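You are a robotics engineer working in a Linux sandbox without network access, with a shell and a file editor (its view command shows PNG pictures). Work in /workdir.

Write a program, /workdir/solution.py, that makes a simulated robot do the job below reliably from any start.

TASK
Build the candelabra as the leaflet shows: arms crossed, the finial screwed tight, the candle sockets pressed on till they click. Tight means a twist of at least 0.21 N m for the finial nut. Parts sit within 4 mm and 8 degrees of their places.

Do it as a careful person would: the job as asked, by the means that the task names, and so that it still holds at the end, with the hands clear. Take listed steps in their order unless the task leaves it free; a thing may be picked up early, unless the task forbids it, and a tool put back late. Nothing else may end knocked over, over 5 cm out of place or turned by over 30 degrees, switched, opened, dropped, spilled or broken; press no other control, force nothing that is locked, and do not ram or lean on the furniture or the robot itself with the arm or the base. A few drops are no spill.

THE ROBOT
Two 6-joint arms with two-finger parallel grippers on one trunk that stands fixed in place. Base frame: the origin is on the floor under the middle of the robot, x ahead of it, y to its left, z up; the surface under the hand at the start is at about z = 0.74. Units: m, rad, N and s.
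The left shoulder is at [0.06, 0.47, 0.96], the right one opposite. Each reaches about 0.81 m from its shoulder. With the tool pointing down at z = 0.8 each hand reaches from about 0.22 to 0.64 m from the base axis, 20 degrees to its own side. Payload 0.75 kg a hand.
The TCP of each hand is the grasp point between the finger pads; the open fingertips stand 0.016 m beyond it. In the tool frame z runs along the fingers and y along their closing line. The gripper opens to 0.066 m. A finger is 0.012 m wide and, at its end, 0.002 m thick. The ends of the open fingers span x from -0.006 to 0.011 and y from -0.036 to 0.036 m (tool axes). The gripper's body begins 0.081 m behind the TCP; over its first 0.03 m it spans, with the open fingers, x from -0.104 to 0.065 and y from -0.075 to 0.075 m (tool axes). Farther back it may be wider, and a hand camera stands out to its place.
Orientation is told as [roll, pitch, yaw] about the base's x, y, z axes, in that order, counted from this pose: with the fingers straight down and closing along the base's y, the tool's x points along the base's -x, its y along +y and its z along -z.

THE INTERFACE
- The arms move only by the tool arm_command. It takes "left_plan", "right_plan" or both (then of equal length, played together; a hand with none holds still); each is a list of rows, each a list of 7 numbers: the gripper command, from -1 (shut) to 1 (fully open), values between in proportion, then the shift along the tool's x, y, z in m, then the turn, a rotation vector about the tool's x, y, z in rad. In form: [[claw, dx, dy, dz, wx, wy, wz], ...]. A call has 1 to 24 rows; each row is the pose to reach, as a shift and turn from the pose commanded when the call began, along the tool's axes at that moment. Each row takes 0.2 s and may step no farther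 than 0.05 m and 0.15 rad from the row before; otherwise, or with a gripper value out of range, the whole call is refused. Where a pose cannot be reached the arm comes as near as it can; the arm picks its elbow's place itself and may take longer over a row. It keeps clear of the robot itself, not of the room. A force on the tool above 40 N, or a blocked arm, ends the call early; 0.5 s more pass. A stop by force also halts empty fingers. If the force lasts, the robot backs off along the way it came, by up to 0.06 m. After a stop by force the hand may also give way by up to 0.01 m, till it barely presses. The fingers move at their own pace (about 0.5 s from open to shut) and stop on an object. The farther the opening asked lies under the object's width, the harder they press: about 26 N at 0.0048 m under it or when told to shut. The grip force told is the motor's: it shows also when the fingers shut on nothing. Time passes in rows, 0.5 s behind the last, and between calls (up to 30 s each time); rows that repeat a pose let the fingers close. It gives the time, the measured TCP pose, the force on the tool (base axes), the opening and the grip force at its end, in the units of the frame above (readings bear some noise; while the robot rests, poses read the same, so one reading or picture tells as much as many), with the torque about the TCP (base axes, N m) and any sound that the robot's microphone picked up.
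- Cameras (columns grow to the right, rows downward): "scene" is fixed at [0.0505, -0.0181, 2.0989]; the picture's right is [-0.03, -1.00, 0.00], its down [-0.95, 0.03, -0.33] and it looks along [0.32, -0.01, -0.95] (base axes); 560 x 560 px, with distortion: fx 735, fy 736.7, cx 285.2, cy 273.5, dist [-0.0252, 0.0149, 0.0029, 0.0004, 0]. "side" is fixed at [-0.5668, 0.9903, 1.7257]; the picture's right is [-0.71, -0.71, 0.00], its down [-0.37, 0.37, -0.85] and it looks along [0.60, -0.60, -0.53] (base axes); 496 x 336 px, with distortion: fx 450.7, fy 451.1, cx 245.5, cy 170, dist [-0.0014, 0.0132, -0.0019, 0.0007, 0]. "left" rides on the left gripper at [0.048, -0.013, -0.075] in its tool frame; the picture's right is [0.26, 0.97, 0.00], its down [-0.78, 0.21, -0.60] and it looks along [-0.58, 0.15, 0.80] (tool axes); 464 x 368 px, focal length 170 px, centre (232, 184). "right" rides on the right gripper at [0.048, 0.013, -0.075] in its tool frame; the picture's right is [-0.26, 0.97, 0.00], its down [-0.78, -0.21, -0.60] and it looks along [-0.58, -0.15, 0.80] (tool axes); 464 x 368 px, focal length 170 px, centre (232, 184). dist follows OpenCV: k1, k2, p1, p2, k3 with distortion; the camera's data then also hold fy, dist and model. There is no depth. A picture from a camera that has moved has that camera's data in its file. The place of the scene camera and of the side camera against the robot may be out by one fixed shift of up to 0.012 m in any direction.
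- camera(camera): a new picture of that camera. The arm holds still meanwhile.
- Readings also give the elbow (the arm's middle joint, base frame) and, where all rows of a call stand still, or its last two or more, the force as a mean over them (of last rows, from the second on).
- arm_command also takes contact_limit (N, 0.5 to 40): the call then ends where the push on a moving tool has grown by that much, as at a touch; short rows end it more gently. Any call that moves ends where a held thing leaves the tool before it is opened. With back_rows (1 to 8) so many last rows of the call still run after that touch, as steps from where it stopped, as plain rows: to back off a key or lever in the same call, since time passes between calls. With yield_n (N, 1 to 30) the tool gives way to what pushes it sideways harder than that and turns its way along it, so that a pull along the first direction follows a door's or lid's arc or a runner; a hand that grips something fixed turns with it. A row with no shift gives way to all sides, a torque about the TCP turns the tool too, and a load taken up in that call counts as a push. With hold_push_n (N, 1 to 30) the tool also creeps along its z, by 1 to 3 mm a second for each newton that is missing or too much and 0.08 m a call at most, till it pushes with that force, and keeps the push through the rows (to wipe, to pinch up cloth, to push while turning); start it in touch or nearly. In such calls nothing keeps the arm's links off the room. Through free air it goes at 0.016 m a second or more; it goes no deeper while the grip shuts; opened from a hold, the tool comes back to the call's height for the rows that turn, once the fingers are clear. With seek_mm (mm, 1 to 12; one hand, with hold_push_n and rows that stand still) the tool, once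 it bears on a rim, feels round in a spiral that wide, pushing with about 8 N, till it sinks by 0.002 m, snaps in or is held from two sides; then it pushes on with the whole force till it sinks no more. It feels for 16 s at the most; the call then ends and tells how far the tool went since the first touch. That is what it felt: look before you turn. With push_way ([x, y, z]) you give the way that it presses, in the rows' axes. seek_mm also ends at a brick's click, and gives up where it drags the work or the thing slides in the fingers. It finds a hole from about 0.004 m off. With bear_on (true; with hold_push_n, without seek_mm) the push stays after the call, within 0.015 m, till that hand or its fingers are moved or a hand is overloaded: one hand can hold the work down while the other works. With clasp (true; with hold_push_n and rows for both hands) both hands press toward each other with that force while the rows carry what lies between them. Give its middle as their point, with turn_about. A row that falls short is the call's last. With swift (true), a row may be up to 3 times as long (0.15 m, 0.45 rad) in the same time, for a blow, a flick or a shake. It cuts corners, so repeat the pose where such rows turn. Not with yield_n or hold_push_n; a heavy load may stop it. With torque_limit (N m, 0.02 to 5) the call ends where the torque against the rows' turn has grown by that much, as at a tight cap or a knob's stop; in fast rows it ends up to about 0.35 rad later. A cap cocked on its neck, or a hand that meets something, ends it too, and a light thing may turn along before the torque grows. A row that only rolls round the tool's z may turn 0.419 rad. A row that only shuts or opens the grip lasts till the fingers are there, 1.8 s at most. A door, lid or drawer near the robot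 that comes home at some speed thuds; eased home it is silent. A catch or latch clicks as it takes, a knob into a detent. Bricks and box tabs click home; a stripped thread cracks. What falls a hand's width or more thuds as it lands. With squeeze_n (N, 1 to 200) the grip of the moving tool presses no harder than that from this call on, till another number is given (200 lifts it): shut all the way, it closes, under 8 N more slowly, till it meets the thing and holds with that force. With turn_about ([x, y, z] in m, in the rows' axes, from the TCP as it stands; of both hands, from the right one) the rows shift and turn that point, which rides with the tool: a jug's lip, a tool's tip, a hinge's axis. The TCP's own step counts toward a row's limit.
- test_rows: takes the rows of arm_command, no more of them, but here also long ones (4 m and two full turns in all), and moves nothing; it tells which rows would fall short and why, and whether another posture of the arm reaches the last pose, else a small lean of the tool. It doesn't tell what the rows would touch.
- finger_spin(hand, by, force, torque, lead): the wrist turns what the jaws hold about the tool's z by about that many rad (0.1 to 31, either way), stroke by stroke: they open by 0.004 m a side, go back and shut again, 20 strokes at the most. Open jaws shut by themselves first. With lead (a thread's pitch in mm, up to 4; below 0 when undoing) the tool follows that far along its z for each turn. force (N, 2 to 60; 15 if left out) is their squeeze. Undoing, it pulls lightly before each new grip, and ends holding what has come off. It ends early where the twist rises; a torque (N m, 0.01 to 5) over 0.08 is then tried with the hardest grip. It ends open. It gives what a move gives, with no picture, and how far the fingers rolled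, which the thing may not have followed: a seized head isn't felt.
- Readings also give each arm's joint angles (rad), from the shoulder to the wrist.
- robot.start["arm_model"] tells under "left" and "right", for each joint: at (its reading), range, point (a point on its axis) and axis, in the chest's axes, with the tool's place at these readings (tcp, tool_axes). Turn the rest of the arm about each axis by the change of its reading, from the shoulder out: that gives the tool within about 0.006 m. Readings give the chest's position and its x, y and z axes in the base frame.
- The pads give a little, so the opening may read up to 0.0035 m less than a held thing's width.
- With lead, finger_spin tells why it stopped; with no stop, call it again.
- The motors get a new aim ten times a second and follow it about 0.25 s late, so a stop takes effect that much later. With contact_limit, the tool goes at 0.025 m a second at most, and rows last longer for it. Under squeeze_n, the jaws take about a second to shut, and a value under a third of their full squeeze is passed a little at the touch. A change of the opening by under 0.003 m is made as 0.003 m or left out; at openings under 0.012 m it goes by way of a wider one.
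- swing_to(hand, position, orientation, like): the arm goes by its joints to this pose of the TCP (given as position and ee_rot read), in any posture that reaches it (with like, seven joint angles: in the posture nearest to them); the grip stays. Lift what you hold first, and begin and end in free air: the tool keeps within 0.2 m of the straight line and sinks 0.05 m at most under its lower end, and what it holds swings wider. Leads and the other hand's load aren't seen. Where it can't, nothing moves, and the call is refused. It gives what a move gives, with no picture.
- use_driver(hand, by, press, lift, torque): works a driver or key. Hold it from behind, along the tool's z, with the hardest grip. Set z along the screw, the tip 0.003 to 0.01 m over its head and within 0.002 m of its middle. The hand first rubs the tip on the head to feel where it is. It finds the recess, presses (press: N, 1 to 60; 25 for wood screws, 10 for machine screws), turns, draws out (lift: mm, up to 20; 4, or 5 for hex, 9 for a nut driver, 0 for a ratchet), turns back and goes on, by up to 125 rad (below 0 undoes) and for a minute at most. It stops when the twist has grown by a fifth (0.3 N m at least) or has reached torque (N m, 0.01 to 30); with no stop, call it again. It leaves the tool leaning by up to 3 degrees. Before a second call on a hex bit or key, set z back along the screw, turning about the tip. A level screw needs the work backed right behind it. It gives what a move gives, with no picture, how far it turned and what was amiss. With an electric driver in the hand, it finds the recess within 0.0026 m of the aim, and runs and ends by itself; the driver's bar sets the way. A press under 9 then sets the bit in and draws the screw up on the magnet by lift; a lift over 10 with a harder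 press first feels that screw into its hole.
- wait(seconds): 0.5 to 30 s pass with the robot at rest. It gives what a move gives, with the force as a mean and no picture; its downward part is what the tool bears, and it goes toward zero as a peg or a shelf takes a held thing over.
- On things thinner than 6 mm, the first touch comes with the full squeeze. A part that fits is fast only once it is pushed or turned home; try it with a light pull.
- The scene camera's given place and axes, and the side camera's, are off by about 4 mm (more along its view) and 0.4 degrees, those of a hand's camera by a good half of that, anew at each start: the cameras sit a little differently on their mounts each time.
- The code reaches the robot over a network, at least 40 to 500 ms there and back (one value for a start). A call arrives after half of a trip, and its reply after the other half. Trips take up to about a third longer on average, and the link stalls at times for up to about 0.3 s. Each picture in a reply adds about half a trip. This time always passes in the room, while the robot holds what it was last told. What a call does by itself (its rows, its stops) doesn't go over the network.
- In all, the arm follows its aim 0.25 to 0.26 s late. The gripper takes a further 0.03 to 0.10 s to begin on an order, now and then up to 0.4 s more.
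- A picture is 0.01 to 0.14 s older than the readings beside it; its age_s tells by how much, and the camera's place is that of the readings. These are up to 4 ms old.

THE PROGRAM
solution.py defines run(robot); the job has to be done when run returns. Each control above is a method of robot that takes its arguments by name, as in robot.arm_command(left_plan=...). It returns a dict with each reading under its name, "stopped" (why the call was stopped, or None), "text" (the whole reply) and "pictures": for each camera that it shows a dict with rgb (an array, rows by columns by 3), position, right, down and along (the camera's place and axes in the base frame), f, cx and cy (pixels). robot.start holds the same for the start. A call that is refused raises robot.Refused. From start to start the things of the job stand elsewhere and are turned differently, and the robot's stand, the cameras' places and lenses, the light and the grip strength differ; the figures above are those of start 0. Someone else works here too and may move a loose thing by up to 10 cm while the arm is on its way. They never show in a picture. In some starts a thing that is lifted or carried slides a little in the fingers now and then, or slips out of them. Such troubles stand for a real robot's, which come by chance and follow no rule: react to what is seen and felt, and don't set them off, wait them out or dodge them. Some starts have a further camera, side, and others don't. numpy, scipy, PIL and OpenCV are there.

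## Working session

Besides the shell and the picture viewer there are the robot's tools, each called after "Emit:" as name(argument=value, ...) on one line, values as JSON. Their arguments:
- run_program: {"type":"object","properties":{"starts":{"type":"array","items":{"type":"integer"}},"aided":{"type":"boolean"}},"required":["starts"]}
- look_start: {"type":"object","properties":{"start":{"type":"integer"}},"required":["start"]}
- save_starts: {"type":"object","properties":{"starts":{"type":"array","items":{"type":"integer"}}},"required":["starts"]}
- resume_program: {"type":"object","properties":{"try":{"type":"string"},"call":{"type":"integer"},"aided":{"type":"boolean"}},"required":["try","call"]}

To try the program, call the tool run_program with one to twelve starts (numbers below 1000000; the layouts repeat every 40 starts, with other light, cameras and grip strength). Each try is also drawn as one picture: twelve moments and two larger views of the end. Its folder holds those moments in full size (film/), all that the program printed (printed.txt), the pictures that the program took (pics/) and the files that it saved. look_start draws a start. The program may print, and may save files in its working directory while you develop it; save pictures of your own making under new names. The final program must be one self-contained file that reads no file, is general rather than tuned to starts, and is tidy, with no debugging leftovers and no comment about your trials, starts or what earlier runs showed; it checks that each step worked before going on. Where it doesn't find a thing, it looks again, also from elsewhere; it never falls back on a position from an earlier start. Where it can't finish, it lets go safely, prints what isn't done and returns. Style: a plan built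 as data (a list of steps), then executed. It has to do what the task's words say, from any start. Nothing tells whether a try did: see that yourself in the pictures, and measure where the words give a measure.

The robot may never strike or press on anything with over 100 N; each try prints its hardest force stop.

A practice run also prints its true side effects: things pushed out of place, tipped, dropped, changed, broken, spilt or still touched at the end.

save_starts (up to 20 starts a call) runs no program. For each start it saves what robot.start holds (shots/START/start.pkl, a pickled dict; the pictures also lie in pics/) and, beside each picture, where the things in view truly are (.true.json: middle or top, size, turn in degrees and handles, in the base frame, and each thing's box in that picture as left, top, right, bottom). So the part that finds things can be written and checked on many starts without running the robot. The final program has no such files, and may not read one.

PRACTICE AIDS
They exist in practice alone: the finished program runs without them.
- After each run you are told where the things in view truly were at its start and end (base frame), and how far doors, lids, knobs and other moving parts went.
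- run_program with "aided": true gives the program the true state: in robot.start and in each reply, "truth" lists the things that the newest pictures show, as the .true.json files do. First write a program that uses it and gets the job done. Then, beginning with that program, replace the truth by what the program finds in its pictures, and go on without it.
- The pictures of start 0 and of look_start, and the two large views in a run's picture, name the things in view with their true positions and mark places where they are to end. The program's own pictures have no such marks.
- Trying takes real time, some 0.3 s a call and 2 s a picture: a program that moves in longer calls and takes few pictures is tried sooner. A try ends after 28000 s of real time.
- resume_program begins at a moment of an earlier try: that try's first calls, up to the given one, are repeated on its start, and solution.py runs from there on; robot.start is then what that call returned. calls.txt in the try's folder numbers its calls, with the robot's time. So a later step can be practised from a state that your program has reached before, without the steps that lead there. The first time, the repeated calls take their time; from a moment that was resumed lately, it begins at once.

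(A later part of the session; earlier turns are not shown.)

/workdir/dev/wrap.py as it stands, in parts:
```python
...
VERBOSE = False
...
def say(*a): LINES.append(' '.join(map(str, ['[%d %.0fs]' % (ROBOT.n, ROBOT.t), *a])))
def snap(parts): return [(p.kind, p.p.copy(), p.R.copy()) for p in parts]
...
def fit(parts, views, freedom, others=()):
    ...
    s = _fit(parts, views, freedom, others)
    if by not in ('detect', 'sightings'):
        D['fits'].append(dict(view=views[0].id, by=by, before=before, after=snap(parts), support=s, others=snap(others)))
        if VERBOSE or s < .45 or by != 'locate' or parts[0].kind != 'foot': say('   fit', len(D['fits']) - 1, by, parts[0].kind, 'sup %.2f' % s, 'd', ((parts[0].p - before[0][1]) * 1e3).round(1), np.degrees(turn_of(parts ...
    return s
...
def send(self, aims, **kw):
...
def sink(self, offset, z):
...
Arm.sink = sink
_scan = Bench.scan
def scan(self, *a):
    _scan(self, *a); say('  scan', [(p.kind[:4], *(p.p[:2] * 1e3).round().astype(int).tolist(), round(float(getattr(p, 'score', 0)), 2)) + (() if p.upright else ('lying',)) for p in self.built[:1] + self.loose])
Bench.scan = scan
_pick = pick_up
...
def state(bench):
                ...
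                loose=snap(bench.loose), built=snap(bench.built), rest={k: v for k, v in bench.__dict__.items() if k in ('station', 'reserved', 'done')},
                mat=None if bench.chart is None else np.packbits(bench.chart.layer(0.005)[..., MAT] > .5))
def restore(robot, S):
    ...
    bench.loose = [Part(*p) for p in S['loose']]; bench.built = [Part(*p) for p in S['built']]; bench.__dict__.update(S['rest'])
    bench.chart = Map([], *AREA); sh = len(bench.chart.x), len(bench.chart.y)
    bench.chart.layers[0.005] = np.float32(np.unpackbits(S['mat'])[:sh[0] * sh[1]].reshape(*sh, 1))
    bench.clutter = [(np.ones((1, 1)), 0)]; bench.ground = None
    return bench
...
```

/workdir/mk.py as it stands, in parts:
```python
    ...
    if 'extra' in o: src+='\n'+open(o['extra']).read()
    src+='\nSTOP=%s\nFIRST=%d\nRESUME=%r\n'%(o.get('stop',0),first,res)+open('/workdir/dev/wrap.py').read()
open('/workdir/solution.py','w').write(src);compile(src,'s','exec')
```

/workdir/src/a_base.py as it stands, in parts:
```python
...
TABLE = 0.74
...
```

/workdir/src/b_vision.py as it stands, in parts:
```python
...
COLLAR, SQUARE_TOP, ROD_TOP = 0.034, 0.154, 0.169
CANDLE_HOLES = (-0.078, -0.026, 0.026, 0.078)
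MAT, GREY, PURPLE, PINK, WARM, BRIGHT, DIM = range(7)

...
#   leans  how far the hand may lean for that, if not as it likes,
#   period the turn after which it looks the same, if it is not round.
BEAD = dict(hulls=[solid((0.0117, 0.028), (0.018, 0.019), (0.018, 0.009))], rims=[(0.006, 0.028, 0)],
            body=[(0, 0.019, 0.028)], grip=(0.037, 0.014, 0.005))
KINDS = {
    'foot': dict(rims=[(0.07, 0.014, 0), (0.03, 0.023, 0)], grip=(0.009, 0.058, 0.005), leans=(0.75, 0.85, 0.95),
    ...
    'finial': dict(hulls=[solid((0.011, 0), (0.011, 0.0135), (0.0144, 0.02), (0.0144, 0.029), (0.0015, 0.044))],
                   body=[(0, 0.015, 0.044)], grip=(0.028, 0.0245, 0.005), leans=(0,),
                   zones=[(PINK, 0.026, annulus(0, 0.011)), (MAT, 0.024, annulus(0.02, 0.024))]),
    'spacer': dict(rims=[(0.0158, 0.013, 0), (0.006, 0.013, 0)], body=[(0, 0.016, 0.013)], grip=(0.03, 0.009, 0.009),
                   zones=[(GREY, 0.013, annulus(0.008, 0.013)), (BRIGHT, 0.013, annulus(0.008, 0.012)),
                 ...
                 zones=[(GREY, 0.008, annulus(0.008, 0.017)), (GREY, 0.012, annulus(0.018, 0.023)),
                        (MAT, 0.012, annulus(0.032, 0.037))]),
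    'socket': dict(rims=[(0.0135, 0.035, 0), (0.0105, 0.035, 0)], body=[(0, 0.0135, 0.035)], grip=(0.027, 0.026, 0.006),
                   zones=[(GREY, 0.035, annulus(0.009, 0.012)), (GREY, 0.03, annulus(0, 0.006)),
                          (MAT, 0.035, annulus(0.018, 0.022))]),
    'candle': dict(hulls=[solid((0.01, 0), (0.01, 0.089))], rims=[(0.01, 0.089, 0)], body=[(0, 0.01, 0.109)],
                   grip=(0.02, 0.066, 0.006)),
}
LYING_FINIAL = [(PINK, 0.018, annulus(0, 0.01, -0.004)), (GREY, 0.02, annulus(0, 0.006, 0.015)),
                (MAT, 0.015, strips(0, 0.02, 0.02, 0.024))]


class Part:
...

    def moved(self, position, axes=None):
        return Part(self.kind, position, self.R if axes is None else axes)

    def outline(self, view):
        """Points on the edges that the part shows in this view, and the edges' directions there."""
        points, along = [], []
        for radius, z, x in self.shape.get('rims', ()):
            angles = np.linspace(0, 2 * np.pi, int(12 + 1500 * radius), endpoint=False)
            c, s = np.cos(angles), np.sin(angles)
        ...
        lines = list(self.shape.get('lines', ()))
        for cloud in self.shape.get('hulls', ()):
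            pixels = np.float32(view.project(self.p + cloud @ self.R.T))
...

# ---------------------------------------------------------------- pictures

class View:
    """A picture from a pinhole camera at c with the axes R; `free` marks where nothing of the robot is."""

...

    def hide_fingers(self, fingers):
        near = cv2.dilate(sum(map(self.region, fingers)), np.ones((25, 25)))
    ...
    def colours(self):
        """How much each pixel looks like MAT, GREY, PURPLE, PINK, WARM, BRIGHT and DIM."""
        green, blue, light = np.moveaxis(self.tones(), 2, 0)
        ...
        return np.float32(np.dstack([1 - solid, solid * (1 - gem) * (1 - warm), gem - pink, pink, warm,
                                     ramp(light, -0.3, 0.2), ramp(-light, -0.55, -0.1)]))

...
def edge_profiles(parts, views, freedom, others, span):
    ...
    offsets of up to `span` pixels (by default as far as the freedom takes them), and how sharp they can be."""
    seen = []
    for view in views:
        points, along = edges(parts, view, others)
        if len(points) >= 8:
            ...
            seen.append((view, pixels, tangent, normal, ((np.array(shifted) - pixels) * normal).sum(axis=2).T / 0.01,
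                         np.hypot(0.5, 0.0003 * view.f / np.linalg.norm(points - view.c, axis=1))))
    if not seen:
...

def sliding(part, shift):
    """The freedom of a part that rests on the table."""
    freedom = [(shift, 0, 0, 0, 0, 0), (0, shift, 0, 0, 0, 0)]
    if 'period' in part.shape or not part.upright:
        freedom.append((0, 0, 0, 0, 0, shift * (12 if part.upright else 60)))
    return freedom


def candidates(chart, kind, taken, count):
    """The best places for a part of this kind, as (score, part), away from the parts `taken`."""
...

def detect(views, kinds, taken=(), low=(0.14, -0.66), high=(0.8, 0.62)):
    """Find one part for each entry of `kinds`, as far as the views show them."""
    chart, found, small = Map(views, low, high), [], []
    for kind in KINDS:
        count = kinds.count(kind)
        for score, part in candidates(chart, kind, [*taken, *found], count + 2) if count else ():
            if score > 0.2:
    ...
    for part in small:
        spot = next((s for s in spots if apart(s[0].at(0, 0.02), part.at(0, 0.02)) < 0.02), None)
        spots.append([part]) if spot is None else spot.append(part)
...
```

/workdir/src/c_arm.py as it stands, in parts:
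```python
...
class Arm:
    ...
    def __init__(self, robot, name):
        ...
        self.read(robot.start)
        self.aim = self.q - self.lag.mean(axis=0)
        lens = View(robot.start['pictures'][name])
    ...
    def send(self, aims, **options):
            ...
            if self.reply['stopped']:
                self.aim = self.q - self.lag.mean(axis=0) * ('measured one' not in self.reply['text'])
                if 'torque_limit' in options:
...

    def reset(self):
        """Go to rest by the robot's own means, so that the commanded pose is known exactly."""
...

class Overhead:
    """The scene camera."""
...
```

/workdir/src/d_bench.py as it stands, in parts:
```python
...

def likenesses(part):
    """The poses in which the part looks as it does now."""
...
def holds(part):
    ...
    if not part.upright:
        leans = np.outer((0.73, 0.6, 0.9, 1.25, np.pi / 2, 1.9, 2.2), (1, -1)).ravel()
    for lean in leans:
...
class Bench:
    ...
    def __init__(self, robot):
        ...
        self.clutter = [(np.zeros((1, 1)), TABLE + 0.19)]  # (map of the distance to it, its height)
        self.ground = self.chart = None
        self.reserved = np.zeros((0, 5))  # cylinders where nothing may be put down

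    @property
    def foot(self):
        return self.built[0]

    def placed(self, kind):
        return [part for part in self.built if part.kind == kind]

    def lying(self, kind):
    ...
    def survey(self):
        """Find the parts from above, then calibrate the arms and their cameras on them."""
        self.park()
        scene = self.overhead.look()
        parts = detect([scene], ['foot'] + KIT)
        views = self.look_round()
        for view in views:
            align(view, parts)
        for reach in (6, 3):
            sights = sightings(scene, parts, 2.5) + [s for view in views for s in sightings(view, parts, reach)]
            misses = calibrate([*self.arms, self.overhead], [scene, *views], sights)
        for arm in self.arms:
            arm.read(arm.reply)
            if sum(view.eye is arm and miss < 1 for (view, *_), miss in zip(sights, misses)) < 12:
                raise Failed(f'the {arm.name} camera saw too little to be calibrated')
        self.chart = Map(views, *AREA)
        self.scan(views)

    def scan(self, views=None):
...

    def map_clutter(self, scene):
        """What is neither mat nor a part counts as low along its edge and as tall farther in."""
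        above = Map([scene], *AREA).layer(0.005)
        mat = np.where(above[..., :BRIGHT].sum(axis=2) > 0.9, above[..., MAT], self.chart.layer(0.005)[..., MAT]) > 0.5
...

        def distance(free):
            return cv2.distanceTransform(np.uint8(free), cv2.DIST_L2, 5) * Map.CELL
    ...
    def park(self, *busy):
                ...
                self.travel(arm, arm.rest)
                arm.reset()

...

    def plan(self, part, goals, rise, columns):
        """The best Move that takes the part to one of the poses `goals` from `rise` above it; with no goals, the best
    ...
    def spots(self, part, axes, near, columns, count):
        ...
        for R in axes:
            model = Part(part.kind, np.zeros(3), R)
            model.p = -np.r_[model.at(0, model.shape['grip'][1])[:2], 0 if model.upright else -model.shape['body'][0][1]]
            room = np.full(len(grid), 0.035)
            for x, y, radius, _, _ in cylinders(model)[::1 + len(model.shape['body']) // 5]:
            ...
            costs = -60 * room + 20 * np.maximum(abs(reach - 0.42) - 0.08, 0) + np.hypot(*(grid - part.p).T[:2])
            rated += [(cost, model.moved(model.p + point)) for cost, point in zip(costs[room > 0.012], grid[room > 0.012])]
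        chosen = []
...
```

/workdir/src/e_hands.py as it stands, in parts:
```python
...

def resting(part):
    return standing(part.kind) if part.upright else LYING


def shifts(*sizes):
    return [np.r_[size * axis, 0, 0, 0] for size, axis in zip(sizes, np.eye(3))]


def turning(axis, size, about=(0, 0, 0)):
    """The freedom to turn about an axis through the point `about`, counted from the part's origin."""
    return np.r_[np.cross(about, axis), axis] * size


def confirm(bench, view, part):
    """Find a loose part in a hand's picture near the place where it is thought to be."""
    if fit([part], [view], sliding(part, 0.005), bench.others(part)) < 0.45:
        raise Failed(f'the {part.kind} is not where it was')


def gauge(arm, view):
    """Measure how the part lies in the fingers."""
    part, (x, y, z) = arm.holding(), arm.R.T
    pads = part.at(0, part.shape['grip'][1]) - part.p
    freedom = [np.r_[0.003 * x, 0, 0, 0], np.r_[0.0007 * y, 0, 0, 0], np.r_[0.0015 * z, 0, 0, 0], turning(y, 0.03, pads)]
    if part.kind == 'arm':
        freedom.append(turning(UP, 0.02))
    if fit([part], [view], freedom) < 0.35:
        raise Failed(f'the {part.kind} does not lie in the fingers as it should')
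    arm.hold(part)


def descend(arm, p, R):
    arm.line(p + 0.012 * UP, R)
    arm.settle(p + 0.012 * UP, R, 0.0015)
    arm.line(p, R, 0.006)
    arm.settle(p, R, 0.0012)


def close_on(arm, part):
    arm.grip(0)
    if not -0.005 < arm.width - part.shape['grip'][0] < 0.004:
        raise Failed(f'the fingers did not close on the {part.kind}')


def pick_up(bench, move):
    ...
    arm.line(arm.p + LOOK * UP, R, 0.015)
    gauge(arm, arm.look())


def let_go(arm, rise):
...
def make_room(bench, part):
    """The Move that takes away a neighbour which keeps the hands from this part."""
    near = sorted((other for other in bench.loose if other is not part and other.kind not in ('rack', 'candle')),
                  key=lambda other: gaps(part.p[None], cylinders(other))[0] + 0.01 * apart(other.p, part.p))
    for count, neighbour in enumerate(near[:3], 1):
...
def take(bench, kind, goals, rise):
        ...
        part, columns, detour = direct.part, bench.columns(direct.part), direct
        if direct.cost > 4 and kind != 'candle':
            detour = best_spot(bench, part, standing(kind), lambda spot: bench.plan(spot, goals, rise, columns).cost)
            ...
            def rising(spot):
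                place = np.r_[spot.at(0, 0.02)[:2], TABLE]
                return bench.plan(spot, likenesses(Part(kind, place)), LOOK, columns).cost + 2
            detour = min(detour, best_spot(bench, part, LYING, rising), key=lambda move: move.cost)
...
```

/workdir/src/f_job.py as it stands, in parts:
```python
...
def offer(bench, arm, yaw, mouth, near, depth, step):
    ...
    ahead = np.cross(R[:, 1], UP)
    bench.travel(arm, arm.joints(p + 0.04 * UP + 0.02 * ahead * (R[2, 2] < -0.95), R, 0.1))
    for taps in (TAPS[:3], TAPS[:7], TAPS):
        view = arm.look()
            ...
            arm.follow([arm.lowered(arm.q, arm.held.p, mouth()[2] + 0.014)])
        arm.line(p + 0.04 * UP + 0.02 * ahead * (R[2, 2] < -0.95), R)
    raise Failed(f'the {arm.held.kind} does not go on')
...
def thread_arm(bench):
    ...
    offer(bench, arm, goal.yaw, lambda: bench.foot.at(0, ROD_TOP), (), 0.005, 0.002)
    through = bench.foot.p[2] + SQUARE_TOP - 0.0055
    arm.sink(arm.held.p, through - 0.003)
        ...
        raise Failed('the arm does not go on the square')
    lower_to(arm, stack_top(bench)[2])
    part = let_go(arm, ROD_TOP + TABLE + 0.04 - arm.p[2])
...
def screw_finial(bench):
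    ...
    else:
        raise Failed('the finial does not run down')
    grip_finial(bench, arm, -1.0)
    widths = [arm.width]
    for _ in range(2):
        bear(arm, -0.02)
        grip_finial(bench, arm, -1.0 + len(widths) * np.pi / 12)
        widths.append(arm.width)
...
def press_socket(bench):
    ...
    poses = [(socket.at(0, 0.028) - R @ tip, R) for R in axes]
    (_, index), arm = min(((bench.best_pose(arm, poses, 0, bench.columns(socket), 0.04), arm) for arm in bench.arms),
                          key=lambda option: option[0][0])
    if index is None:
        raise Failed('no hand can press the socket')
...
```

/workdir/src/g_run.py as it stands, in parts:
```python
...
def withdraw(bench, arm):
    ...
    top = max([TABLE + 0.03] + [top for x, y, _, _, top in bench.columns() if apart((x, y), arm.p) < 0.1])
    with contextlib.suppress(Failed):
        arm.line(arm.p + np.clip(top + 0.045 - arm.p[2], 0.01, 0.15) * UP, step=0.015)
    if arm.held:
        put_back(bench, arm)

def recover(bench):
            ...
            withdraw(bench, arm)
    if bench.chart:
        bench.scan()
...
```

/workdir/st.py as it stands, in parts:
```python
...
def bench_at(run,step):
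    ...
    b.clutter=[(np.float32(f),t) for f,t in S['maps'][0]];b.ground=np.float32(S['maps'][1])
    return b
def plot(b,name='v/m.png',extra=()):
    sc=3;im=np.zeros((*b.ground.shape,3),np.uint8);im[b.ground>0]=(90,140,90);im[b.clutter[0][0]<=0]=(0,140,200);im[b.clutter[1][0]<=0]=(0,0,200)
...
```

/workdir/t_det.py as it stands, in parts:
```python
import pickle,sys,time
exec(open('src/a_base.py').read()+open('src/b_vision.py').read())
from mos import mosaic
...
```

```bash
cd /workdir && python - <<'E'
s=open('src/b_vision.py').read()
def rep(a,b,n=1):
    global s
    assert s.count(a)>=1,a
    s=s.replace(a,b)
rep("MAT, GREY, PURPLE, PINK, WARM, BRIGHT, DIM = range(7)","MAT, GREY, PURPLE, PINK, WARM, BRIGHT, DIM, SOLID = range(8)")
rep("""#   period the turn after which it looks the same, if it is not round.
BEAD = dict(hulls=[solid((0.0117, 0.028), (0.018, 0.019), (0.018, 0.009))], rims=[(0.006, 0.028, 0)],
            body=[(0, 0.019, 0.028)], grip=(0.037, 0.014, 0.005))
""","""#   period the turn after which it looks the same, if it is not round,
#   rough  how far its facets stray from a round outline.
# One that may fall over also has
#   tilts  the angles at which it comes to rest,
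#   sides  the solids and
#   soles  the circles underneath that show then, and
#   fallen its zones when it lies on its side.
BEAD = dict(hulls=[solid((0.0117, 0.028), (0.018, 0.019), (0.018, 0.009))], rims=[(0.006, 0.028, 0)], rough=0.0005,
            body=[(0, 0.019, 0.028)], grip=(0.037, 0.014, 0.005), tilts=(0.96, np.pi / 2), soles=[(0.006, 0, 0)],
            sides=[solid((0.0117, 0.028), (0.018, 0.019), (0.018, 0.009), (0.0117, 0))])
""")
rep("""                   body=[(0, 0.015, 0.044)], grip=(0.028, 0.0245, 0.005), leans=(0,),
                   zones=[(PINK, 0.026, annulus(0, 0.011)), (MAT, 0.024, annulus(0.02, 0.024))]),
""","""                   body=[(0, 0.015, 0.044)], grip=(0.028, 0.0245, 0.005), leans=(0,), rough=0.0006,
                   zones=[(PINK, 0.026, annulus(0, 0.011)), (MAT, 0.024, annulus(0.02, 0.024))], tilts=(np.pi / 2,),
                   sides=[solid((0.011, 0), (0.011, 0.0135), (0.0144, 0.02), (0.0144, 0.029), (0.0015, 0.044))],
                   soles=[(0.011, 0, 0), (0.0025, 0, 0)],
                   fallen=[(PINK, 0.018, annulus(0, 0.01, -0.004)), (GREY, 0.02, annulus(0, 0.006, 0.015)),
                           (MAT, 0.015, strips(0, 0.02, 0.02, 0.024))]),
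""")
rep("""    'socket': dict(rims=[(0.0135, 0.035, 0), (0.0105, 0.035, 0)], body=[(0, 0.0135, 0.035)], grip=(0.027, 0.026, 0.006),
                   zones=[(GREY, 0.035, annulus(0.009, 0.012)), (GREY, 0.03, annulus(0, 0.006)),
                          (MAT, 0.035, annulus(0.018, 0.022))]),
    'candle': dict(hulls=[solid((0.01, 0), (0.01, 0.089))], rims=[(0.01, 0.089, 0)], body=[(0, 0.01, 0.109)],
                   grip=(0.02, 0.066, 0.006)),
}
LYING_FINIAL = [(PINK, 0.018, annulus(0, 0.01, -0.004)), (GREY, 0.02, annulus(0, 0.006, 0.015)),
                (MAT, 0.015, strips(0, 0.02, 0.02, 0.024))]
""","""    'socket': dict(rims=[(0.014, 0.035, 0), (0.0108, 0.035, 0)], body=[(0, 0.014, 0.035)], grip=(0.027, 0.026, 0.006),
                   zones=[(GREY, 0.035, annulus(0.009, 0.012)), (GREY, 0.03, annulus(0, 0.006)),
                          (MAT, 0.035, annulus(0.018, 0.022))], tilts=(np.pi / 2, np.pi),
                   sides=[solid((0.0095, 0), (0.014, 0.015), (0.014, 0.035))], soles=[(0.0095, 0, 0), (0.0035, 0, 0)],
                   fallen=[(SOLID, 0.022, strips(0, 0.014, 0, 0.007)), (MAT, 0.015, strips(0, 0.018, 0.02, 0.024)),
                           (MAT, 0.015, strips(0.024, 0.028, 0, 0.012))]),
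    'candle': dict(hulls=[solid((0.01, 0), (0.01, 0.089))], rims=[(0.01, 0.089, 0)], grip=(0.02, 0.066, 0.006),
                   body=[(0, 0.01, 0.089), (0, 0.004, 0.109)], tilts=(np.pi / 2,), soles=[(0.01, 0, 0)],
                   zones=[(SOLID, height, annulus(0, 0.007)) for height in (0.02, 0.055, 0.089)],
                   sides=[solid((0.01, 0), (0.01, 0.089)), solid((0.003, 0.094), (0.0035, 0.099), (0.0005, 0.109))],
                   fallen=[(SOLID, 0.015, strips(0, 0.042, 0, 0.006)), (MAT, 0.01, strips(0, 0.045, 0.015, 0.019)),
                           (MAT, 0.01, strips(0.052, 0.058, 0.007, 0.012))]),
}
""")
rep("""                        (MAT, 0.012, annulus(0.032, 0.037))]),
""","""                        (MAT, 0.012, annulus(0.032, 0.037))], tilts=(np.pi,),
                 sides=[solid((0.0255, 0.014), (0.0255, 0.005), (0.014, 0))], soles=[(0.014, 0, 0), (0.004, 0, 0)]),
""")
rep("""    def moved(self, position, axes=None):
        return Part(self.kind, position, self.R if axes is None else axes)
""","""    @property
    def middle(self):
        return self.at(0, self.shape['body'][0][2] / 2)

    def moved(self, position, axes=None):
        return Part(self.kind, position, self.R if axes is None else axes)
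""")
rep("""        for radius, z, x in self.shape.get('rims', ()):
""","""        eye = (view.c - self.p) @ self.R[:, 2]
        for radius, z, x in [rim for rim in self.shape.get('rims', ()) if eye > rim[1]] + \\
                [rim for rim in self.shape.get('soles', ()) if eye < rim[1]]:
""")
rep("for cloud in self.shape.get('hulls', ()):","for cloud in self.shape.get('hulls' if self.upright else 'sides', ()):")
rep("""        points, along = [], []
        eye""","""        points, along = [np.zeros((0, 3))], [np.zeros((0, 3))]
        eye""")
rep("""

# ---------------------------------------------------------------- pictures
""","""

def resting(kind, place, axes):
    \"\"\"A part that rests on the table with these axes and with its middle over this place.\"\"\"
    part = Part(kind, np.zeros(3), axes)
    lowest = 0 if part.upright else (np.vstack(part.shape['sides']) @ axes[2]).min()
    return part.moved(np.r_[(place - part.middle)[:2], TABLE - lowest])


# ---------------------------------------------------------------- pictures
""")
rep("""    def hide_fingers(self, fingers):""","""    def hide(self, parts):
        for x, y, radius, bottom, top in cylinders(*parts):
            self.free[self.region(solid((radius + 0.003, bottom), (radius + 0.003, top)) + [x, y, 0]) > 0] = 0

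    def hide_fingers(self, fingers):""")
rep("""WARM, BRIGHT and DIM.""","""WARM, BRIGHT, DIM and anything SOLID.""")
rep("""ramp(-light, -0.55, -0.1)]))""","""ramp(-light, -0.55, -0.1), solid]))""")
rep("""np.hypot(0.5, 0.0003 * view.f / np.linalg.norm(points - view.c, axis=1))""","""np.hypot(0.5, rough * view.f / np.linalg.norm(points - view.c, axis=1))""")
rep("""    seen = []
    for view in views:
        points, along = edges""","""    seen, rough = [], parts[0].shape.get('rough', 0.0003)
    for view in views:
        points, along = edges""")
rep("""    if 'period' in part.shape or not part.upright:
        freedom.append((0, 0, 0, 0, 0, shift * (12 if part.upright else 60)))
""","""    if 'period' in part.shape:
        freedom.append((0, 0, 0, 0, 0, 12 * shift))
    elif abs(part.R[2, 2]) < 0.9:
        freedom.append(turning(UP, 2.5 * shift / part.shape['body'][0][2], part.middle - part.p))
""")
rep("""def sliding(part, shift):""","""def shifts(*sizes):
    return [np.r_[size * axis, 0, 0, 0] for size, axis in zip(sizes, np.eye(3))]


def turning(axis, size, about=(0, 0, 0)):
    \"\"\"The freedom to turn about an axis through the point `about`, counted from the part's origin.\"\"\"
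    return np.r_[np.cross(about, axis), axis] * size


def sliding(part, shift):""")
rep("""    freedom = [(shift, 0, 0, 0, 0, 0), (0, shift, 0, 0, 0, 0)]
""","""    freedom = shifts(shift, shift)
""")
rep("freedom.append((0, 0, 0, 0, 0, 12 * shift))","freedom.append(turning(UP, 12 * shift))")
old=s[s.index("def candidates("):s.index("def detect(")]
rep(old,'''def candidates(chart, kind, taken, count, lying):
    """The best places for a part of this kind, as (score, part), away from the parts `taken`."""
    shape, found = KINDS[kind], []
    score, yaws = chart.score(shape['fallen'], 2 * np.pi) if lying else chart.score(shape['zones'], shape.get('period'))
    for part in taken:
        score[chart.covered(part, 0.008)] = 0
    for _ in range(count):
        cell = np.unravel_index(np.argmax(score), score.shape)
        part = resting(kind, chart.point(cell), rz(yaws[cell]) @ ry(-np.pi / 2 * lying))
        found.append((float(score[cell]), part))
        score[chart.covered(part, 0.008)] = 0
    return found


def identify(views, guess, others):
    """The pose in which a part near the guess agrees best with the views, as (support, part)."""
    rated = []
    for tilt in (0, *guess.shape.get('tilts', ())):
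        for yaw in bearing(guess.R[:, 1]) - np.pi / 2 + np.arange(0, 6, np.pi / 6 if 0 < tilt < np.pi else 6):
            part = resting(guess.kind, guess.middle, rz(yaw) @ ry(-tilt))
            fit([part], views, sliding(part, 0.005), others)
            rated.append((fit([part], views, sliding(part, 0.0015), others), part))
    return max(rated, key=lambda entry: entry[0])


''')
rep("""for score, part in candidates(chart, kind, [*taken, *found], count + 2) if count else ():""","""for score, part in candidates(chart, kind, [*taken, *found], count + 2, kind == 'finial') if count else ():""")
rep('''"""Find one part for each entry of `kinds`, as far as the views show them."""''','''"""Find one part for each entry of `kinds`, lying as it comes in the kit, as far as the views show them."""''')
rep("apart(s[0].at(0, 0.02), part.at(0, 0.02)) < 0.02","apart(s[0].middle, part.middle) < 0.02")
rep("low=(0.14, -0.66), high=(0.8, 0.62)):","):");rep("taken=(), ):","taken=()):");rep("Map(views, low, high), [], []","Map(views, *WITHIN_REACH), [], []")
rep("CANDLE_HOLES =","WITHIN_REACH = (0.14, -0.66), (0.8, 0.62)\nCANDLE_HOLES =")
open('src/b_vision.py','w').write(s)

s=open('src/c_arm.py').read()
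old=s[s.index("    def reset(self):"):s.index("class Overhead")]
rep(old,'''    def reset(self, q):
        """Go to these joint angles by the robot's own means, so that the commanded pose is known exactly."""
        _, p, R = self.chain(q)
        angles = Rotation.from_matrix(R @ DOWNWARD).as_euler('xyz')
        like = np.insert(q * [-self.side, 1, 1, -self.side, 1, -self.side], 2, 0)
        self.read(self.robot.swing_to(hand=self.name, position=p.tolist(), orientation=angles.tolist(),
                                      like=like.tolist()))
        self.aim = q


''')
rep("self.aim = self.q - self.lag.mean(axis=0) * ('measured one' not in self.reply['text'])","self.aim = self.q - self.lag.mean(axis=0)")
open('src/c_arm.py','w').write(s)

s=open('src/d_bench.py').read()
rep("arm.reset()","arm.reset(arm.rest)")
rep("self.ground = self.chart = None","self.ground = self.mat = None")
rep("""        self.chart = Map(views, *AREA)
        self.scan(views)
""","""        self.park()
        scene = self.overhead.look()
        found = detect([scene], ['foot'] + KIT)
        found += detect(views, missing(['foot'] + KIT, found), found)
        if 'foot' in missing(['foot'], found):
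            raise Failed('the foot is not to be seen')
        self.built = [part for part in found if part.kind == 'foot']
        self.loose = [part for part in found if part.kind != 'foot']
        self.built.append(Part('rod', self.foot.p))
        self.find_candles(scene)
        self.mat = Map(views, *AREA).layer(0.005)[..., MAT] > 0.5
        self.map_clutter(scene)
        self.search(scene)
""")
old=s[s.index("    def scan(self"):s.index("    def map_clutter(")]
rep(old,'''    def scan(self):
        """Look at the whole table afresh: keep the parts that are where they were, and search for the others."""
        self.park()
        scene = self.overhead.look()
        if not self.find_foot([scene]) and not self.find_foot(self.look_round()):
            raise Failed('the foot is not to be seen')
        scene.hide(self.built)
        self.loose = [part for part in self.loose if not self.gone(part, scene)]
        if not self.lying('rack'):
            self.loose += detect([scene], ['rack'], self.others())
        self.find_candles(scene)
        self.map_clutter(scene)
        self.search(scene)

    def gone(self, part, scene):
        """Whether the scene camera sees the part's place without the part."""
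        twin, others = part.moved(part.p), self.others(part)
        if len(edges([part], scene, others)[0]) < 0.4 * len(part.outline(scene)[0]):
            return False
        return fit([twin], [scene], sliding(twin, 0.002), others) < 0.5 or apart(twin.p, part.p) > 0.006

    def find_foot(self, views):
        if fit([part.moved(part.p) for part in self.built], views, sliding(self.foot, 0.003)) > 0.45:
            return True
        for foot in detect(views, ['foot']):
            shift = foot.p - self.foot.p
            for part in self.built:
                part.p = part.p + shift
            return True
        return False

    def find_candles(self, scene):
        for rack, x in itertools.product(self.lying('rack'), CANDLE_HOLES):
            candle = Part('candle', rack.at(x, 0.006))
            if 'candle' in self.missing() and all(apart(candle.p, other.p) > 0.02 for other in self.lying('candle')) \\
                    and fit([candle.moved(candle.p)], [scene], sliding(candle, 0.0015), self.built) > 0.5:
                self.loose.append(candle)

    def missing(self):
        return missing(KIT[1:] + ['candle'] * 4, self.others())

    def search(self, scene):
        """Find the parts that are not accounted for, however they lie: a hand goes and looks at each likely place."""
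        for look in (lambda: [scene], self.look_round):
            if not self.missing():
                return
            chart = Map(look(), *WITHIN_REACH)
            guesses = [entry for kind in set(self.missing()) for lying in {False, 'fallen' in KINDS[kind]}
                       for entry in candidates(chart, kind, self.others(), 3, lying)]
            for score, guess in sorted(guesses, key=lambda entry: -entry[0])[:8]:
                if score > 0.1 and guess.kind in self.missing() and gaps(guess.middle[None] * [1, 1, 0], self.columns())[0] > -1 + 1:
                    views = self.look_at(guess.middle, cylinders(guess)[:, 4].max())
                    support, part = identify(views, guess, self.others())
                    if support > 0.55:
                        self.loose.append(part)
                        self.map_clutter(scene)

    def look_at(self, point, top):
        """Pictures of a point from three sides, taken with the fingers well above the height `top`."""
        views, columns = [], self.columns()
        for side in np.split(HEADINGS, 3):
            for rise in (0.045, 0.09, 0.14):
                poses = [(np.r_[(point - (0.025 + lean * 0.1) * level(heading))[:2], top + rise], attitude(heading, lean))
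                         for heading in side[3:-3] for lean in (0, 0.3, 0.6)]
                arm, index = self.best_hand(poses, WIDEST, columns, 0)
                if index is not None:
                    arm.opening = WIDEST
                    self.travel(arm, arm.joints(*poses[index]))
                    views.append(arm.look())
                    break
        return views

''')
rep(" and gaps(guess.middle[None] * [1, 1, 0], self.columns())[0] > -1 + 1:",""" and \\
                        all(apart(guess.middle, other.middle) > 0.02 for other in self.others()):""")
old=s[s.index("        above = Map([scene], *AREA).layer(0.005)"):s.index("        def distance(free):")]
rep(old,'''        chart = Map([scene], *AREA)
        above = chart.layer(0.005)
        mat = np.where(above[..., MAT] + above[..., SOLID] > 0.9, above[..., MAT] > 0.5, self.mat)
        for part in self.others():
            mat |= chart.covered(part, 0.012 + 0.4 * (cylinders(part)[:, 4].max() - TABLE) * (part in self.loose))
        self.mat = mat = cv2.morphologyEx(np.uint8(mat), cv2.MORPH_OPEN, np.ones((7, 7))) > 0
        rows, columns = np.flatnonzero(mat.sum(axis=1) > 100), np.flatnonzero(mat.sum(axis=0) > 40)
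        table = np.zeros(mat.shape, bool)
        table[rows[0]:, :columns[-1]] = True

''')
rep('''    def plan(self, part''','''    def best_hand(self, poses, opening, columns, rise):
        """The arm that takes one of these tool poses best, and the index of that pose."""
        (_, index), arm = min(((self.best_pose(arm, poses, opening, columns, rise), arm) for arm in self.arms),
                              key=lambda option: option[0][0])
        return arm, index

    def plan(self, part''')
rep('''def likenesses(part):''','''def missing(kinds, parts):
    """The entries of `kinds` for which there is no part."""
    return list((collections.Counter(kinds) - collections.Counter(part.kind for part in parts)).elements())


def likenesses(part):''')
rep('''            model = Part(part.kind, np.zeros(3), R)
            model.p = -np.r_[model.at(0, model.shape['grip'][1])[:2], 0 if model.upright else -model.shape['body'][0][1]]
''','''            model = resting(part.kind, np.zeros(3), R)
''')
rep("model.moved(model.p + point)","resting(part.kind, point, R)")
rep("(0.73, 0.6, 0.9, 1.25, np.pi / 2, 1.9, 2.2)","(0.73, 0.6, 0.9, 0.4, 1.25, np.pi / 2, 1.9, 2.2, 2.4)")
open('src/d_bench.py','w').write(s)

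s=open('src/e_hands.py').read()
old=s[s.index("def shifts("):s.index("def descend(")]
rep(old,'''def confirm(bench, view, part):
    """Find a loose part in a hand's picture near the place where it is thought to be, and lying as it is thought to."""
    others = bench.others(part)
    support = fit([part], [view], sliding(part, 0.005), others)
    if support < 0.75:
        rival, seen = identify([view], part, others)
        if support < 0.45 or rival > support + 0.1 and abs(seen.R[:, 2] - part.R[:, 2]).max() > 0.3:
            bench.loose.remove(part)
            raise Failed(f'the {part.kind} is not where it was')


def gauge(arm, view):
    """Measure how the part lies in the fingers; where it does not show as expected, it may have slid."""
    x, y, z = arm.R.T
    rated = []
    for scale in (1, 3):
        part = arm.holding()
        pads = part.at(0, part.shape['grip'][1]) - part.p
        freedom = [np.r_[0.003 * scale * x, 0, 0, 0], np.r_[0.0007 * y, 0, 0, 0], np.r_[0.0015 * scale * z, 0, 0, 0],
                   turning(y, 0.03 * scale ** 1.5, pads)] + [turning(UP, 0.02)] * (part.kind == 'arm')
        rated.append((fit([part], [view], freedom) - 0.04 * (scale - 1), part))
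        if rated[0][0] > 0.7:
            break
    support, part = max(rated, key=lambda entry: entry[0])
    if support < 0.35:
        raise Failed(f'the {part.kind} does not lie in the fingers as it should')
    arm.hold(part)


''')
rep('''def resting(part):
    return standing(part.kind) if part.upright else LYING
''','''def lying_like(part):
    return standing(part.kind) if part.upright else LYING
''')
rep("resting(part)","lying_like(part)")
rep('''    gauge(arm, arm.look())
    p, R = tool_pose(goal, arm.held)
''','''    with contextlib.suppress(Failed):
        gauge(arm, arm.look())
    p, R = tool_pose(goal, arm.held)
''')
rep("other.kind not in ('rack', 'candle')),\n                  key=lambda other: gaps(part.p[None], cylinders(other))[0] + 0.01 * apart(other.p, part.p))","other.kind != 'rack'),\n                  key=lambda other: np.min([apart(column, part.middle) - column[2] - column[4] / 2\n                                            for column in cylinders(other)]))")
rep("place = np.r_[spot.at(0, 0.02)[:2], TABLE]\n                return bench.plan(spot, likenesses(Part(kind, place)), LOOK, columns).cost + 2","return bench.plan(spot, likenesses(resting(kind, spot.middle, np.eye(3))), LOOK, columns).cost + 2")
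rep("if direct.cost > 4 and kind != 'candle':","if direct.cost > (8 if kind == 'candle' else 4):")
open('src/e_hands.py','w').write(s)

s=open('src/g_run.py').read()
rep("if bench.chart:","if bench.built:")
rep("""* UP, step=0.015)
""","""* UP, step=0.015)
    arm.reset(arm.aim)
""")
open('src/g_run.py','w').write(s)

s=open('src/f_job.py').read()
rep("""    (_, index), arm = min(((bench.best_pose(arm, poses, 0, bench.columns(socket), 0.04), arm) for arm in bench.arms),
                          key=lambda option: option[0][0])
""","""    arm, index = bench.best_hand(poses, 0, bench.columns(socket), 0.04)
""")
rep("""    else:
        raise Failed('the finial does not run down')
""","""    else:
        raise Failed('the finial does not run down')
    arm.grip(0.046)
    arm.line(arm.p + 0.035 * UP)
    arm.reset(arm.aim)
""")
old=s[s.index("    through = bench.foot.p[2] + SQUARE_TOP"):s.index("    lower_to(arm, stack_top(bench)[2])")]
rep(old,'''    through = bench.foot.p[2] + SQUARE_TOP - 0.007
    arm.sink(arm.held.p, through - 0.002)
    start = arm.aim

    def swing_to(angle):
        twist = arm.inverse(arm.p, rz(angle) @ arm.R) - arm.inverse(arm.p, arm.R)
        arm.send(list(np.linspace(arm.aim, start + twist, 6)[1:]))

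    for swing in (0.07, 0, -0.07, -0.14, 0, 0.14, 0.22, 0.3, 0, -0.22, -0.3, -0.4, -0.5, -0.6, -0.7, -0.8, 0, 0.4, 0.5,
                  0.6, 0.7, 0.8):
        if arm.holding().p[2] < through:
            break
        before = bearing(arm.R[:, 1])
        swing_to(swing)
        if abs(arm.reply[arm.name + '_wrist_torque'][2]) > 0.19:
            swing_to(swing + 0.11 * np.sign(arm.reply[arm.name + '_wrist_torque'][2]))
            break
    else:
        raise Failed('the arm does not go on the square')
''')
rep("        before = bearing(arm.R[:, 1])\n","")
rep("""    bench.travel(arm, arm.joints(p + 0.04 * UP + 0.02 * ahead * (R[2, 2] < -0.95), R, 0.1))
""","""    forward = R[2, 2] < -0.95 and arm.joints(p + 0.04 * UP + 0.02 * ahead, R) is not None
    lookout = p + 0.04 * UP + 0.02 * ahead * forward
    bench.travel(arm, arm.joints(lookout, R, 0.2))
""")
rep("arm.line(p + 0.04 * UP + 0.02 * ahead * (R[2, 2] < -0.95), R)","arm.line(lookout, R)")
open('src/f_job.py','w').write(s)

s=open('dev/wrap.py').read()
rep("mat=None if bench.chart is None else np.packbits(bench.chart.layer(0.005)[..., MAT] > .5))","mat=None if bench.mat is None else np.packbits(bench.mat))")
rep("""    bench.chart = Map([], *AREA); sh = len(bench.chart.x), len(bench.chart.y)
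    bench.chart.layers[0.005] = np.float32(np.unpackbits(S['mat'])[:sh[0] * sh[1]].reshape(*sh, 1))
""","""    ch = Map([], *AREA); sh = len(ch.x), len(ch.y)
    bench.mat = np.unpackbits(S['mat'])[:sh[0] * sh[1]].reshape(sh) > 0
""")
rep("if by not in ('detect', 'sightings'):","if by not in ('detect', 'sightings', 'identify'):")
rep("if VERBOSE or s < .45 or by != 'locate' or parts[0].kind != 'foot':","if by == 'gone' and s > .62: pass\n        elif VERBOSE or s < .45 or by != 'locate' or parts[0].kind != 'foot':")
rep("_scan = Bench.scan\ndef scan(self, *a):\n    _scan(self, *a)","""_identify = identify
def identify(views, guess, others):
    s, p = _identify(views, guess, others)
    if views:
        D['fits'].append(dict(view=views[0].id, views=[v.id for v in views], by='identify', before=snap([guess]), after=snap([p]), support=s, others=snap(others)))
    say('   fit', len(D['fits']) - 1, 'identify', p.kind, len(views), 'views sup %.2f' % s, p.middle, 'tilt %.0f' % np.degrees(np.arccos(p.R[2, 2])), 'yaw %.0f' % np.degrees(bearing(p.R[:, 2]))); return s, p
_scan = Bench.search
def scan(self, *a):
    _scan(self, *a)""")
rep("Bench.scan = scan","Bench.search = scan")
open('dev/wrap.py','w').write(s)
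s=open('st.py').read()
rep("    return b\n","    b.mat=np.unpackbits(S['mat'])[:b.ground.size].reshape(b.ground.shape)>0\n    return b\n")
open('st.py','w').write(s)
E
cat > t1.py <<'E'
exec(open('st.py').read())
# reach failures of run 044
for run,step,kind in (('044_start2',14,'socket'),('044_start4',22,'candle')):
    b=bench_at(run,step);rest,mouth=CROWN[kind]
    pin = max((pin for pin in b.placed('pin') if all(part.kind != kind for part in pile(b, pin))),key=lambda pin: apart(pin.p, b.arms[1].shoulder))
    m=min((b.plan(p,likenesses(Part(kind, pin.at(0, rest + 0.004))), mouth - rest + 0.035,b.columns(p)) for p in b.lying(kind)),key=lambda m:m.cost)
    p,R=tool_pose(m.goal,m.held);print(m.cost,m.arm.inverse(p,R),m.arm.inverse(p+[0,0,.05],R),m.arm.inverse(p+[0,0,.05]+.02*np.cross(R[:,1],UP),R))
# candles in scene pictures
for run in ('044_start1','044_start4','044_start2'):
    D=load(run);b=bench_at(run,8);rack=b.lying('rack')[0]
    ids=[i for i,v in enumerate(D['views']) if v['h']=='scene']
    for sc in views_of(D,b,[ids[1],ids[-1]]):
        print(run,[round(fit([Part('candle',rack.at(x,.006))],[sc],shifts(.0015,.0015)),2) for x in CANDLE_HOLES],[(p.kind[:4],round(fit([p.moved(p.p)],[sc],sliding(p,.002),b.others(p)),2)) for p in b.loose if p.kind!='candle'])
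E
python t1.py
```

```text
0.9849724366111554 [ 1.2403  0.7588  0.9176 -0.006   1.1653  0.0201] [ 1.2403  0.752   0.7631 -0.0057  1.3265  0.0191] [ 1.2397  0.9126  0.4612 -0.0053  1.4679  0.0177]
0.2939342151892203 [ 1.0876  0.6362  0.9409 -0.0125  1.2648  0.0424] [ 1.0876  0.6599  0.7316 -0.012   1.4504  0.0401] [ 1.0862  0.8324  0.4121 -0.0115  1.5973  0.0369]
044_start1 [np.float32(0.78), np.float32(0.86), np.float32(0.81), np.float32(0.84)] [('rack', np.float32(1.0)), ('fini', np.float32(0.75)), ('ring', np.float32(0.69)), ('ring', np.float32(0.67)), ('ring', np.float32(0.0)), ('ring', np.float32(0.59)), ('sock', np.float32(0.84)), ('sock', np.float32(0.85)), ('sock', np.float32(0.85)), ('sock', np.float32(0.85))]
044_start1 [np.float32(0.78), np.float32(0.84), np.float32(0.81), np.float32(0.83)] [('rack', np.float32(1.0)), ('fini', np.float32(0.01)), ('ring', np.float32(0.01)), ('ring', np.float32(0.02)), ('ring', np.float32(0.0)), ('ring', np.float32(0.0)), ('sock', np.float32(0.0)), ('sock', np.float32(0.0)), ('sock', np.float32(0.85)), ('sock', np.float32(0.0))]
044_start4 [np.float32(0.81), np.float32(0.81), np.float32(0.83), np.float32(0.81)] [('rack', np.float32(1.0)), ('fini', np.float32(0.98)), ('ring', np.float32(0.01)), ('ring', np.float32(0.65)), ('ring', np.float32(0.65)), ('ring', np.float32(0.68)), ('sock', np.float32(0.7)), ('sock', np.float32(0.61)), ('sock', np.float32(0.61)), ('sock', np.float32(0.79))]
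044_start4 [np.float32(0.39), np.float32(0.3), np.float32(0.32), np.float32(0.36)] [('rack', np.float32(1.0)), ('fini', np.float32(0.0)), ('ring', np.float32(0.01)), ('ring', np.float32(0.01)), ('ring', np.float32(0.0)), ('ring', np.float32(0.05)), ('sock', np.float32(0.0)), ('sock', np.float32(0.01)), ('sock', np.float32(0.01)), ('sock', np.float32(0.01))]
044_start2 [np.float32(0.8), np.float32(0.82), np.float32(0.76), np.float32(0.81)] [('rack', np.float32(1.0)), ('fini', np.float32(0.8)), ('ring', np.float32(0.68)), ('ring', np.float32(0.68)), ('ring', np.float32(0.67)), ('ring', np.float32(0.67)), ('sock', np.float32(0.84)), ('sock', np.float32(0.84)), ('sock', np.float32(0.82)), ('sock', np.float32(0.0))]
044_start2 [np.float32(0.82), np.float32(0.82), np.float32(0.78), np.float32(0.81)] [('rack', np.float32(1.0)), ('fini', np.float32(0.0)), ('ring', np.float32(0.0)), ('ring', np.float32(0.0)), ('ring', np.float32(0.0)), ('ring', np.float32(0.0)), ('sock', np.float32(0.64)), ('sock', np.float32(0.82)), ('sock', np.float32(0.82)), ('sock', np.float32(0.82))]
```

```bash
cd /workdir && python - <<'E'
s=open('src/d_bench.py').read()
s=s.replace("sliding(twin, 0.002), others) < 0.5 or","sliding(twin, 0.002), others) < 0.45 or").replace("self.built) > 0.5:","self.built) > 0.55:")
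s=s.replace('''calibrate the arms and their cameras on them."""
        self.park()
''','''calibrate the arms and their cameras on them."""
        self.park()
        for eye in (*self.arms, self.overhead):
            eye.error = 0 * eye.error
''')
open('src/d_bench.py','w').write(s)
E
cat > dev/drop.py <<'E'
DROPS = {'purple bead': [0.9, -0.5], 'spacer': [0.5], 'pink bead': [1.2], 'arm': [0.3], 'finial': [0.3], 'ring': [0.6], 'socket': [0.5, -0.8], 'candle': [0.2, -0.3]}
_offer = offer
def offer(bench, arm, *a):
    todo = DROPS.get(arm.held.kind)
    if todo:
        tilt = todo.pop(0); part = arm.holding()
        spot = bench.spots(part, standing(part.kind), arm, np.vstack([bench.columns(), bench.reserved + [0, 0, .05, 0, 0]]), 1)[0]
        poses = [(spot.p + (0.10 + 0.06 * (part.kind == 'candle')) * UP, attitude(h, np.clip(np.arccos(-arm.R[2, 2]) + tilt, -.5, 1.1))) for h in HEADINGS]
        _, i = bench.best_pose(arm, poses, 0.06, bench.columns(), 0)
        bench.travel(arm, arm.joints(*poses[i])); say('  DROP', part.kind, arm.p)
        arm.grip(min(arm.width + .012, WIDEST)); arm.grip(0); raise Failed('dropped')
    return _offer(bench, arm, *a)
E
./mk.py dev from=runs/044_start3:2 extra=dev/drop.py
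```

```text
resume at call 148 344612
```

Emit:
resume_program(try="runs/044_start3", call=148, aided=true)

```text
start 3: the program ran to its end; ended at 1807 s after 932 calls; force stops 1, the hardest at 40 N; side effects: none; picture: runs/045_start3/film.png
truly, at the start (base frame, m): candelabra foot middle [0.515, 0.042, 0.824], turned 144.0 degrees; faceted bead middle [0.465, 0.383, 0.754], turned 98.0 degrees; gem spacer middle [0.556, 0.401, 0.746], turned -137.0 degrees; faceted bead middle [0.532, 0.31, 0.754], turned -93.0 degrees; candelabra arm middle [0.469, 0.211, 0.763], turned 12.0 degrees; faceted bead middle [0.258, 0.226, 0.754], turned -35.0 degrees; candelabra arm middle [0.328, 0.331, 0.763], turned -179.0 degrees; drip ring middle [0.287, -0.178, 0.747], turned -129.0 degrees; taper candle middle [0.493, -0.114, 0.8], turned -112.0 degrees; drip ring middle [0.318, -0.337, 0.747], turned -103.0 degrees; taper candle middle [0.474, -0.162, 0.8], turned -112.0 degrees; drip ring middle [0.597, -0.132, 0.747], turned -48.0 degrees; taper candle middle [0.454, -0.211, 0.8], turned -112.0 degrees; drip ring middle [0.286, 0.076, 0.747], turned 155.0 degrees; taper candle middle [0.435, -0.259, 0.8], turned -112.0 degrees; finial nut middle [0.368, 0.127, 0.755], turned -34.0 degrees
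truly, at the end (base frame, m): candelabra foot middle [0.334, -0.001, 0.824], turned 135.0 degrees; faceted bead middle [0.333, 0.0, 0.871], turned 53.0 degrees; gem spacer middle [0.334, 0.0, 0.808], turned -87.0 degrees; faceted bead middle [0.334, -0.001, 0.829], turned 18.0 degrees; candelabra arm middle [0.535, 0.225, 0.754], turned 124.0 degrees; faceted bead middle [0.333, -0.002, 0.788], turned 89.0 degrees; candelabra arm middle [0.334, -0.001, 0.866], turned -45.0 degrees; drip ring middle [0.287, -0.178, 0.747], turned -129.0 degrees; taper candle middle [0.493, -0.114, 0.8], turned -112.0 degrees; drip ring middle [0.318, -0.337, 0.747], turned -103.0 degrees; taper candle middle [0.474, -0.162, 0.8], turned -112.0 degrees; drip ring middle [0.597, -0.132, 0.747], turned -48.0 degrees; taper candle middle [0.454, -0.211, 0.8], turned -112.0 degrees; drip ring middle [0.392, 0.265, 0.747], turned 95.0 degrees; taper candle middle [0.435, -0.259, 0.8], turned -112.0 degrees; finial nut middle [0.3, 0.178, 0.754], turned 119.0 degrees
[248 399s] Could not thread the spacer: dropped.
[299 475s] Could not thread the pink bead: dropped.
[353 553s]   ! arm_command ["left hand out of reach, approached as far as the arm can: row 1 (row 1: the arm can't take that pose from this posture; s
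[363 566s]   ! arm_command ['stops so far: 1, the hardest at 40 N', 'stopped in row 1 (left hand): the force on the tool passed its limit at 40 N (the
[363 566s] Could not thread the pink bead: the left arm stopped: stopped in row 1 (left hand): the force on the tool passed its limit at 40 N (the rea
[407 627s] Could not thread the first arm: dropped.
[436 672s]   ! arm_command ['stops so far: 1, the hardest at 40 N', 'stopped in row 5 (left hand): the held thing left the tool; the commanded pose is
[436 672s] Could not thread the first arm: the left arm stopped: stopped in row 5 (left hand): the held thing left the tool; the commanded pose is now
[575 895s] Could not thread the second arm across the first: no arm is to be seen.
[661 1054s] Could not thread the second arm across the first: no arm is to be seen.
[739 1184s] Could not thread the second arm across the first: no arm is to be seen.
[827 1350s] Could not thread the second arm across the first: no arm is to be seen.
[913 1509s] Could not thread the second arm across the first: no arm is to be seen.
[994 1648s] Could not thread the second arm across the first: no arm is to be seen.
[994 1648s] == step 7 thread the second arm across the first real 450
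end real 501
```

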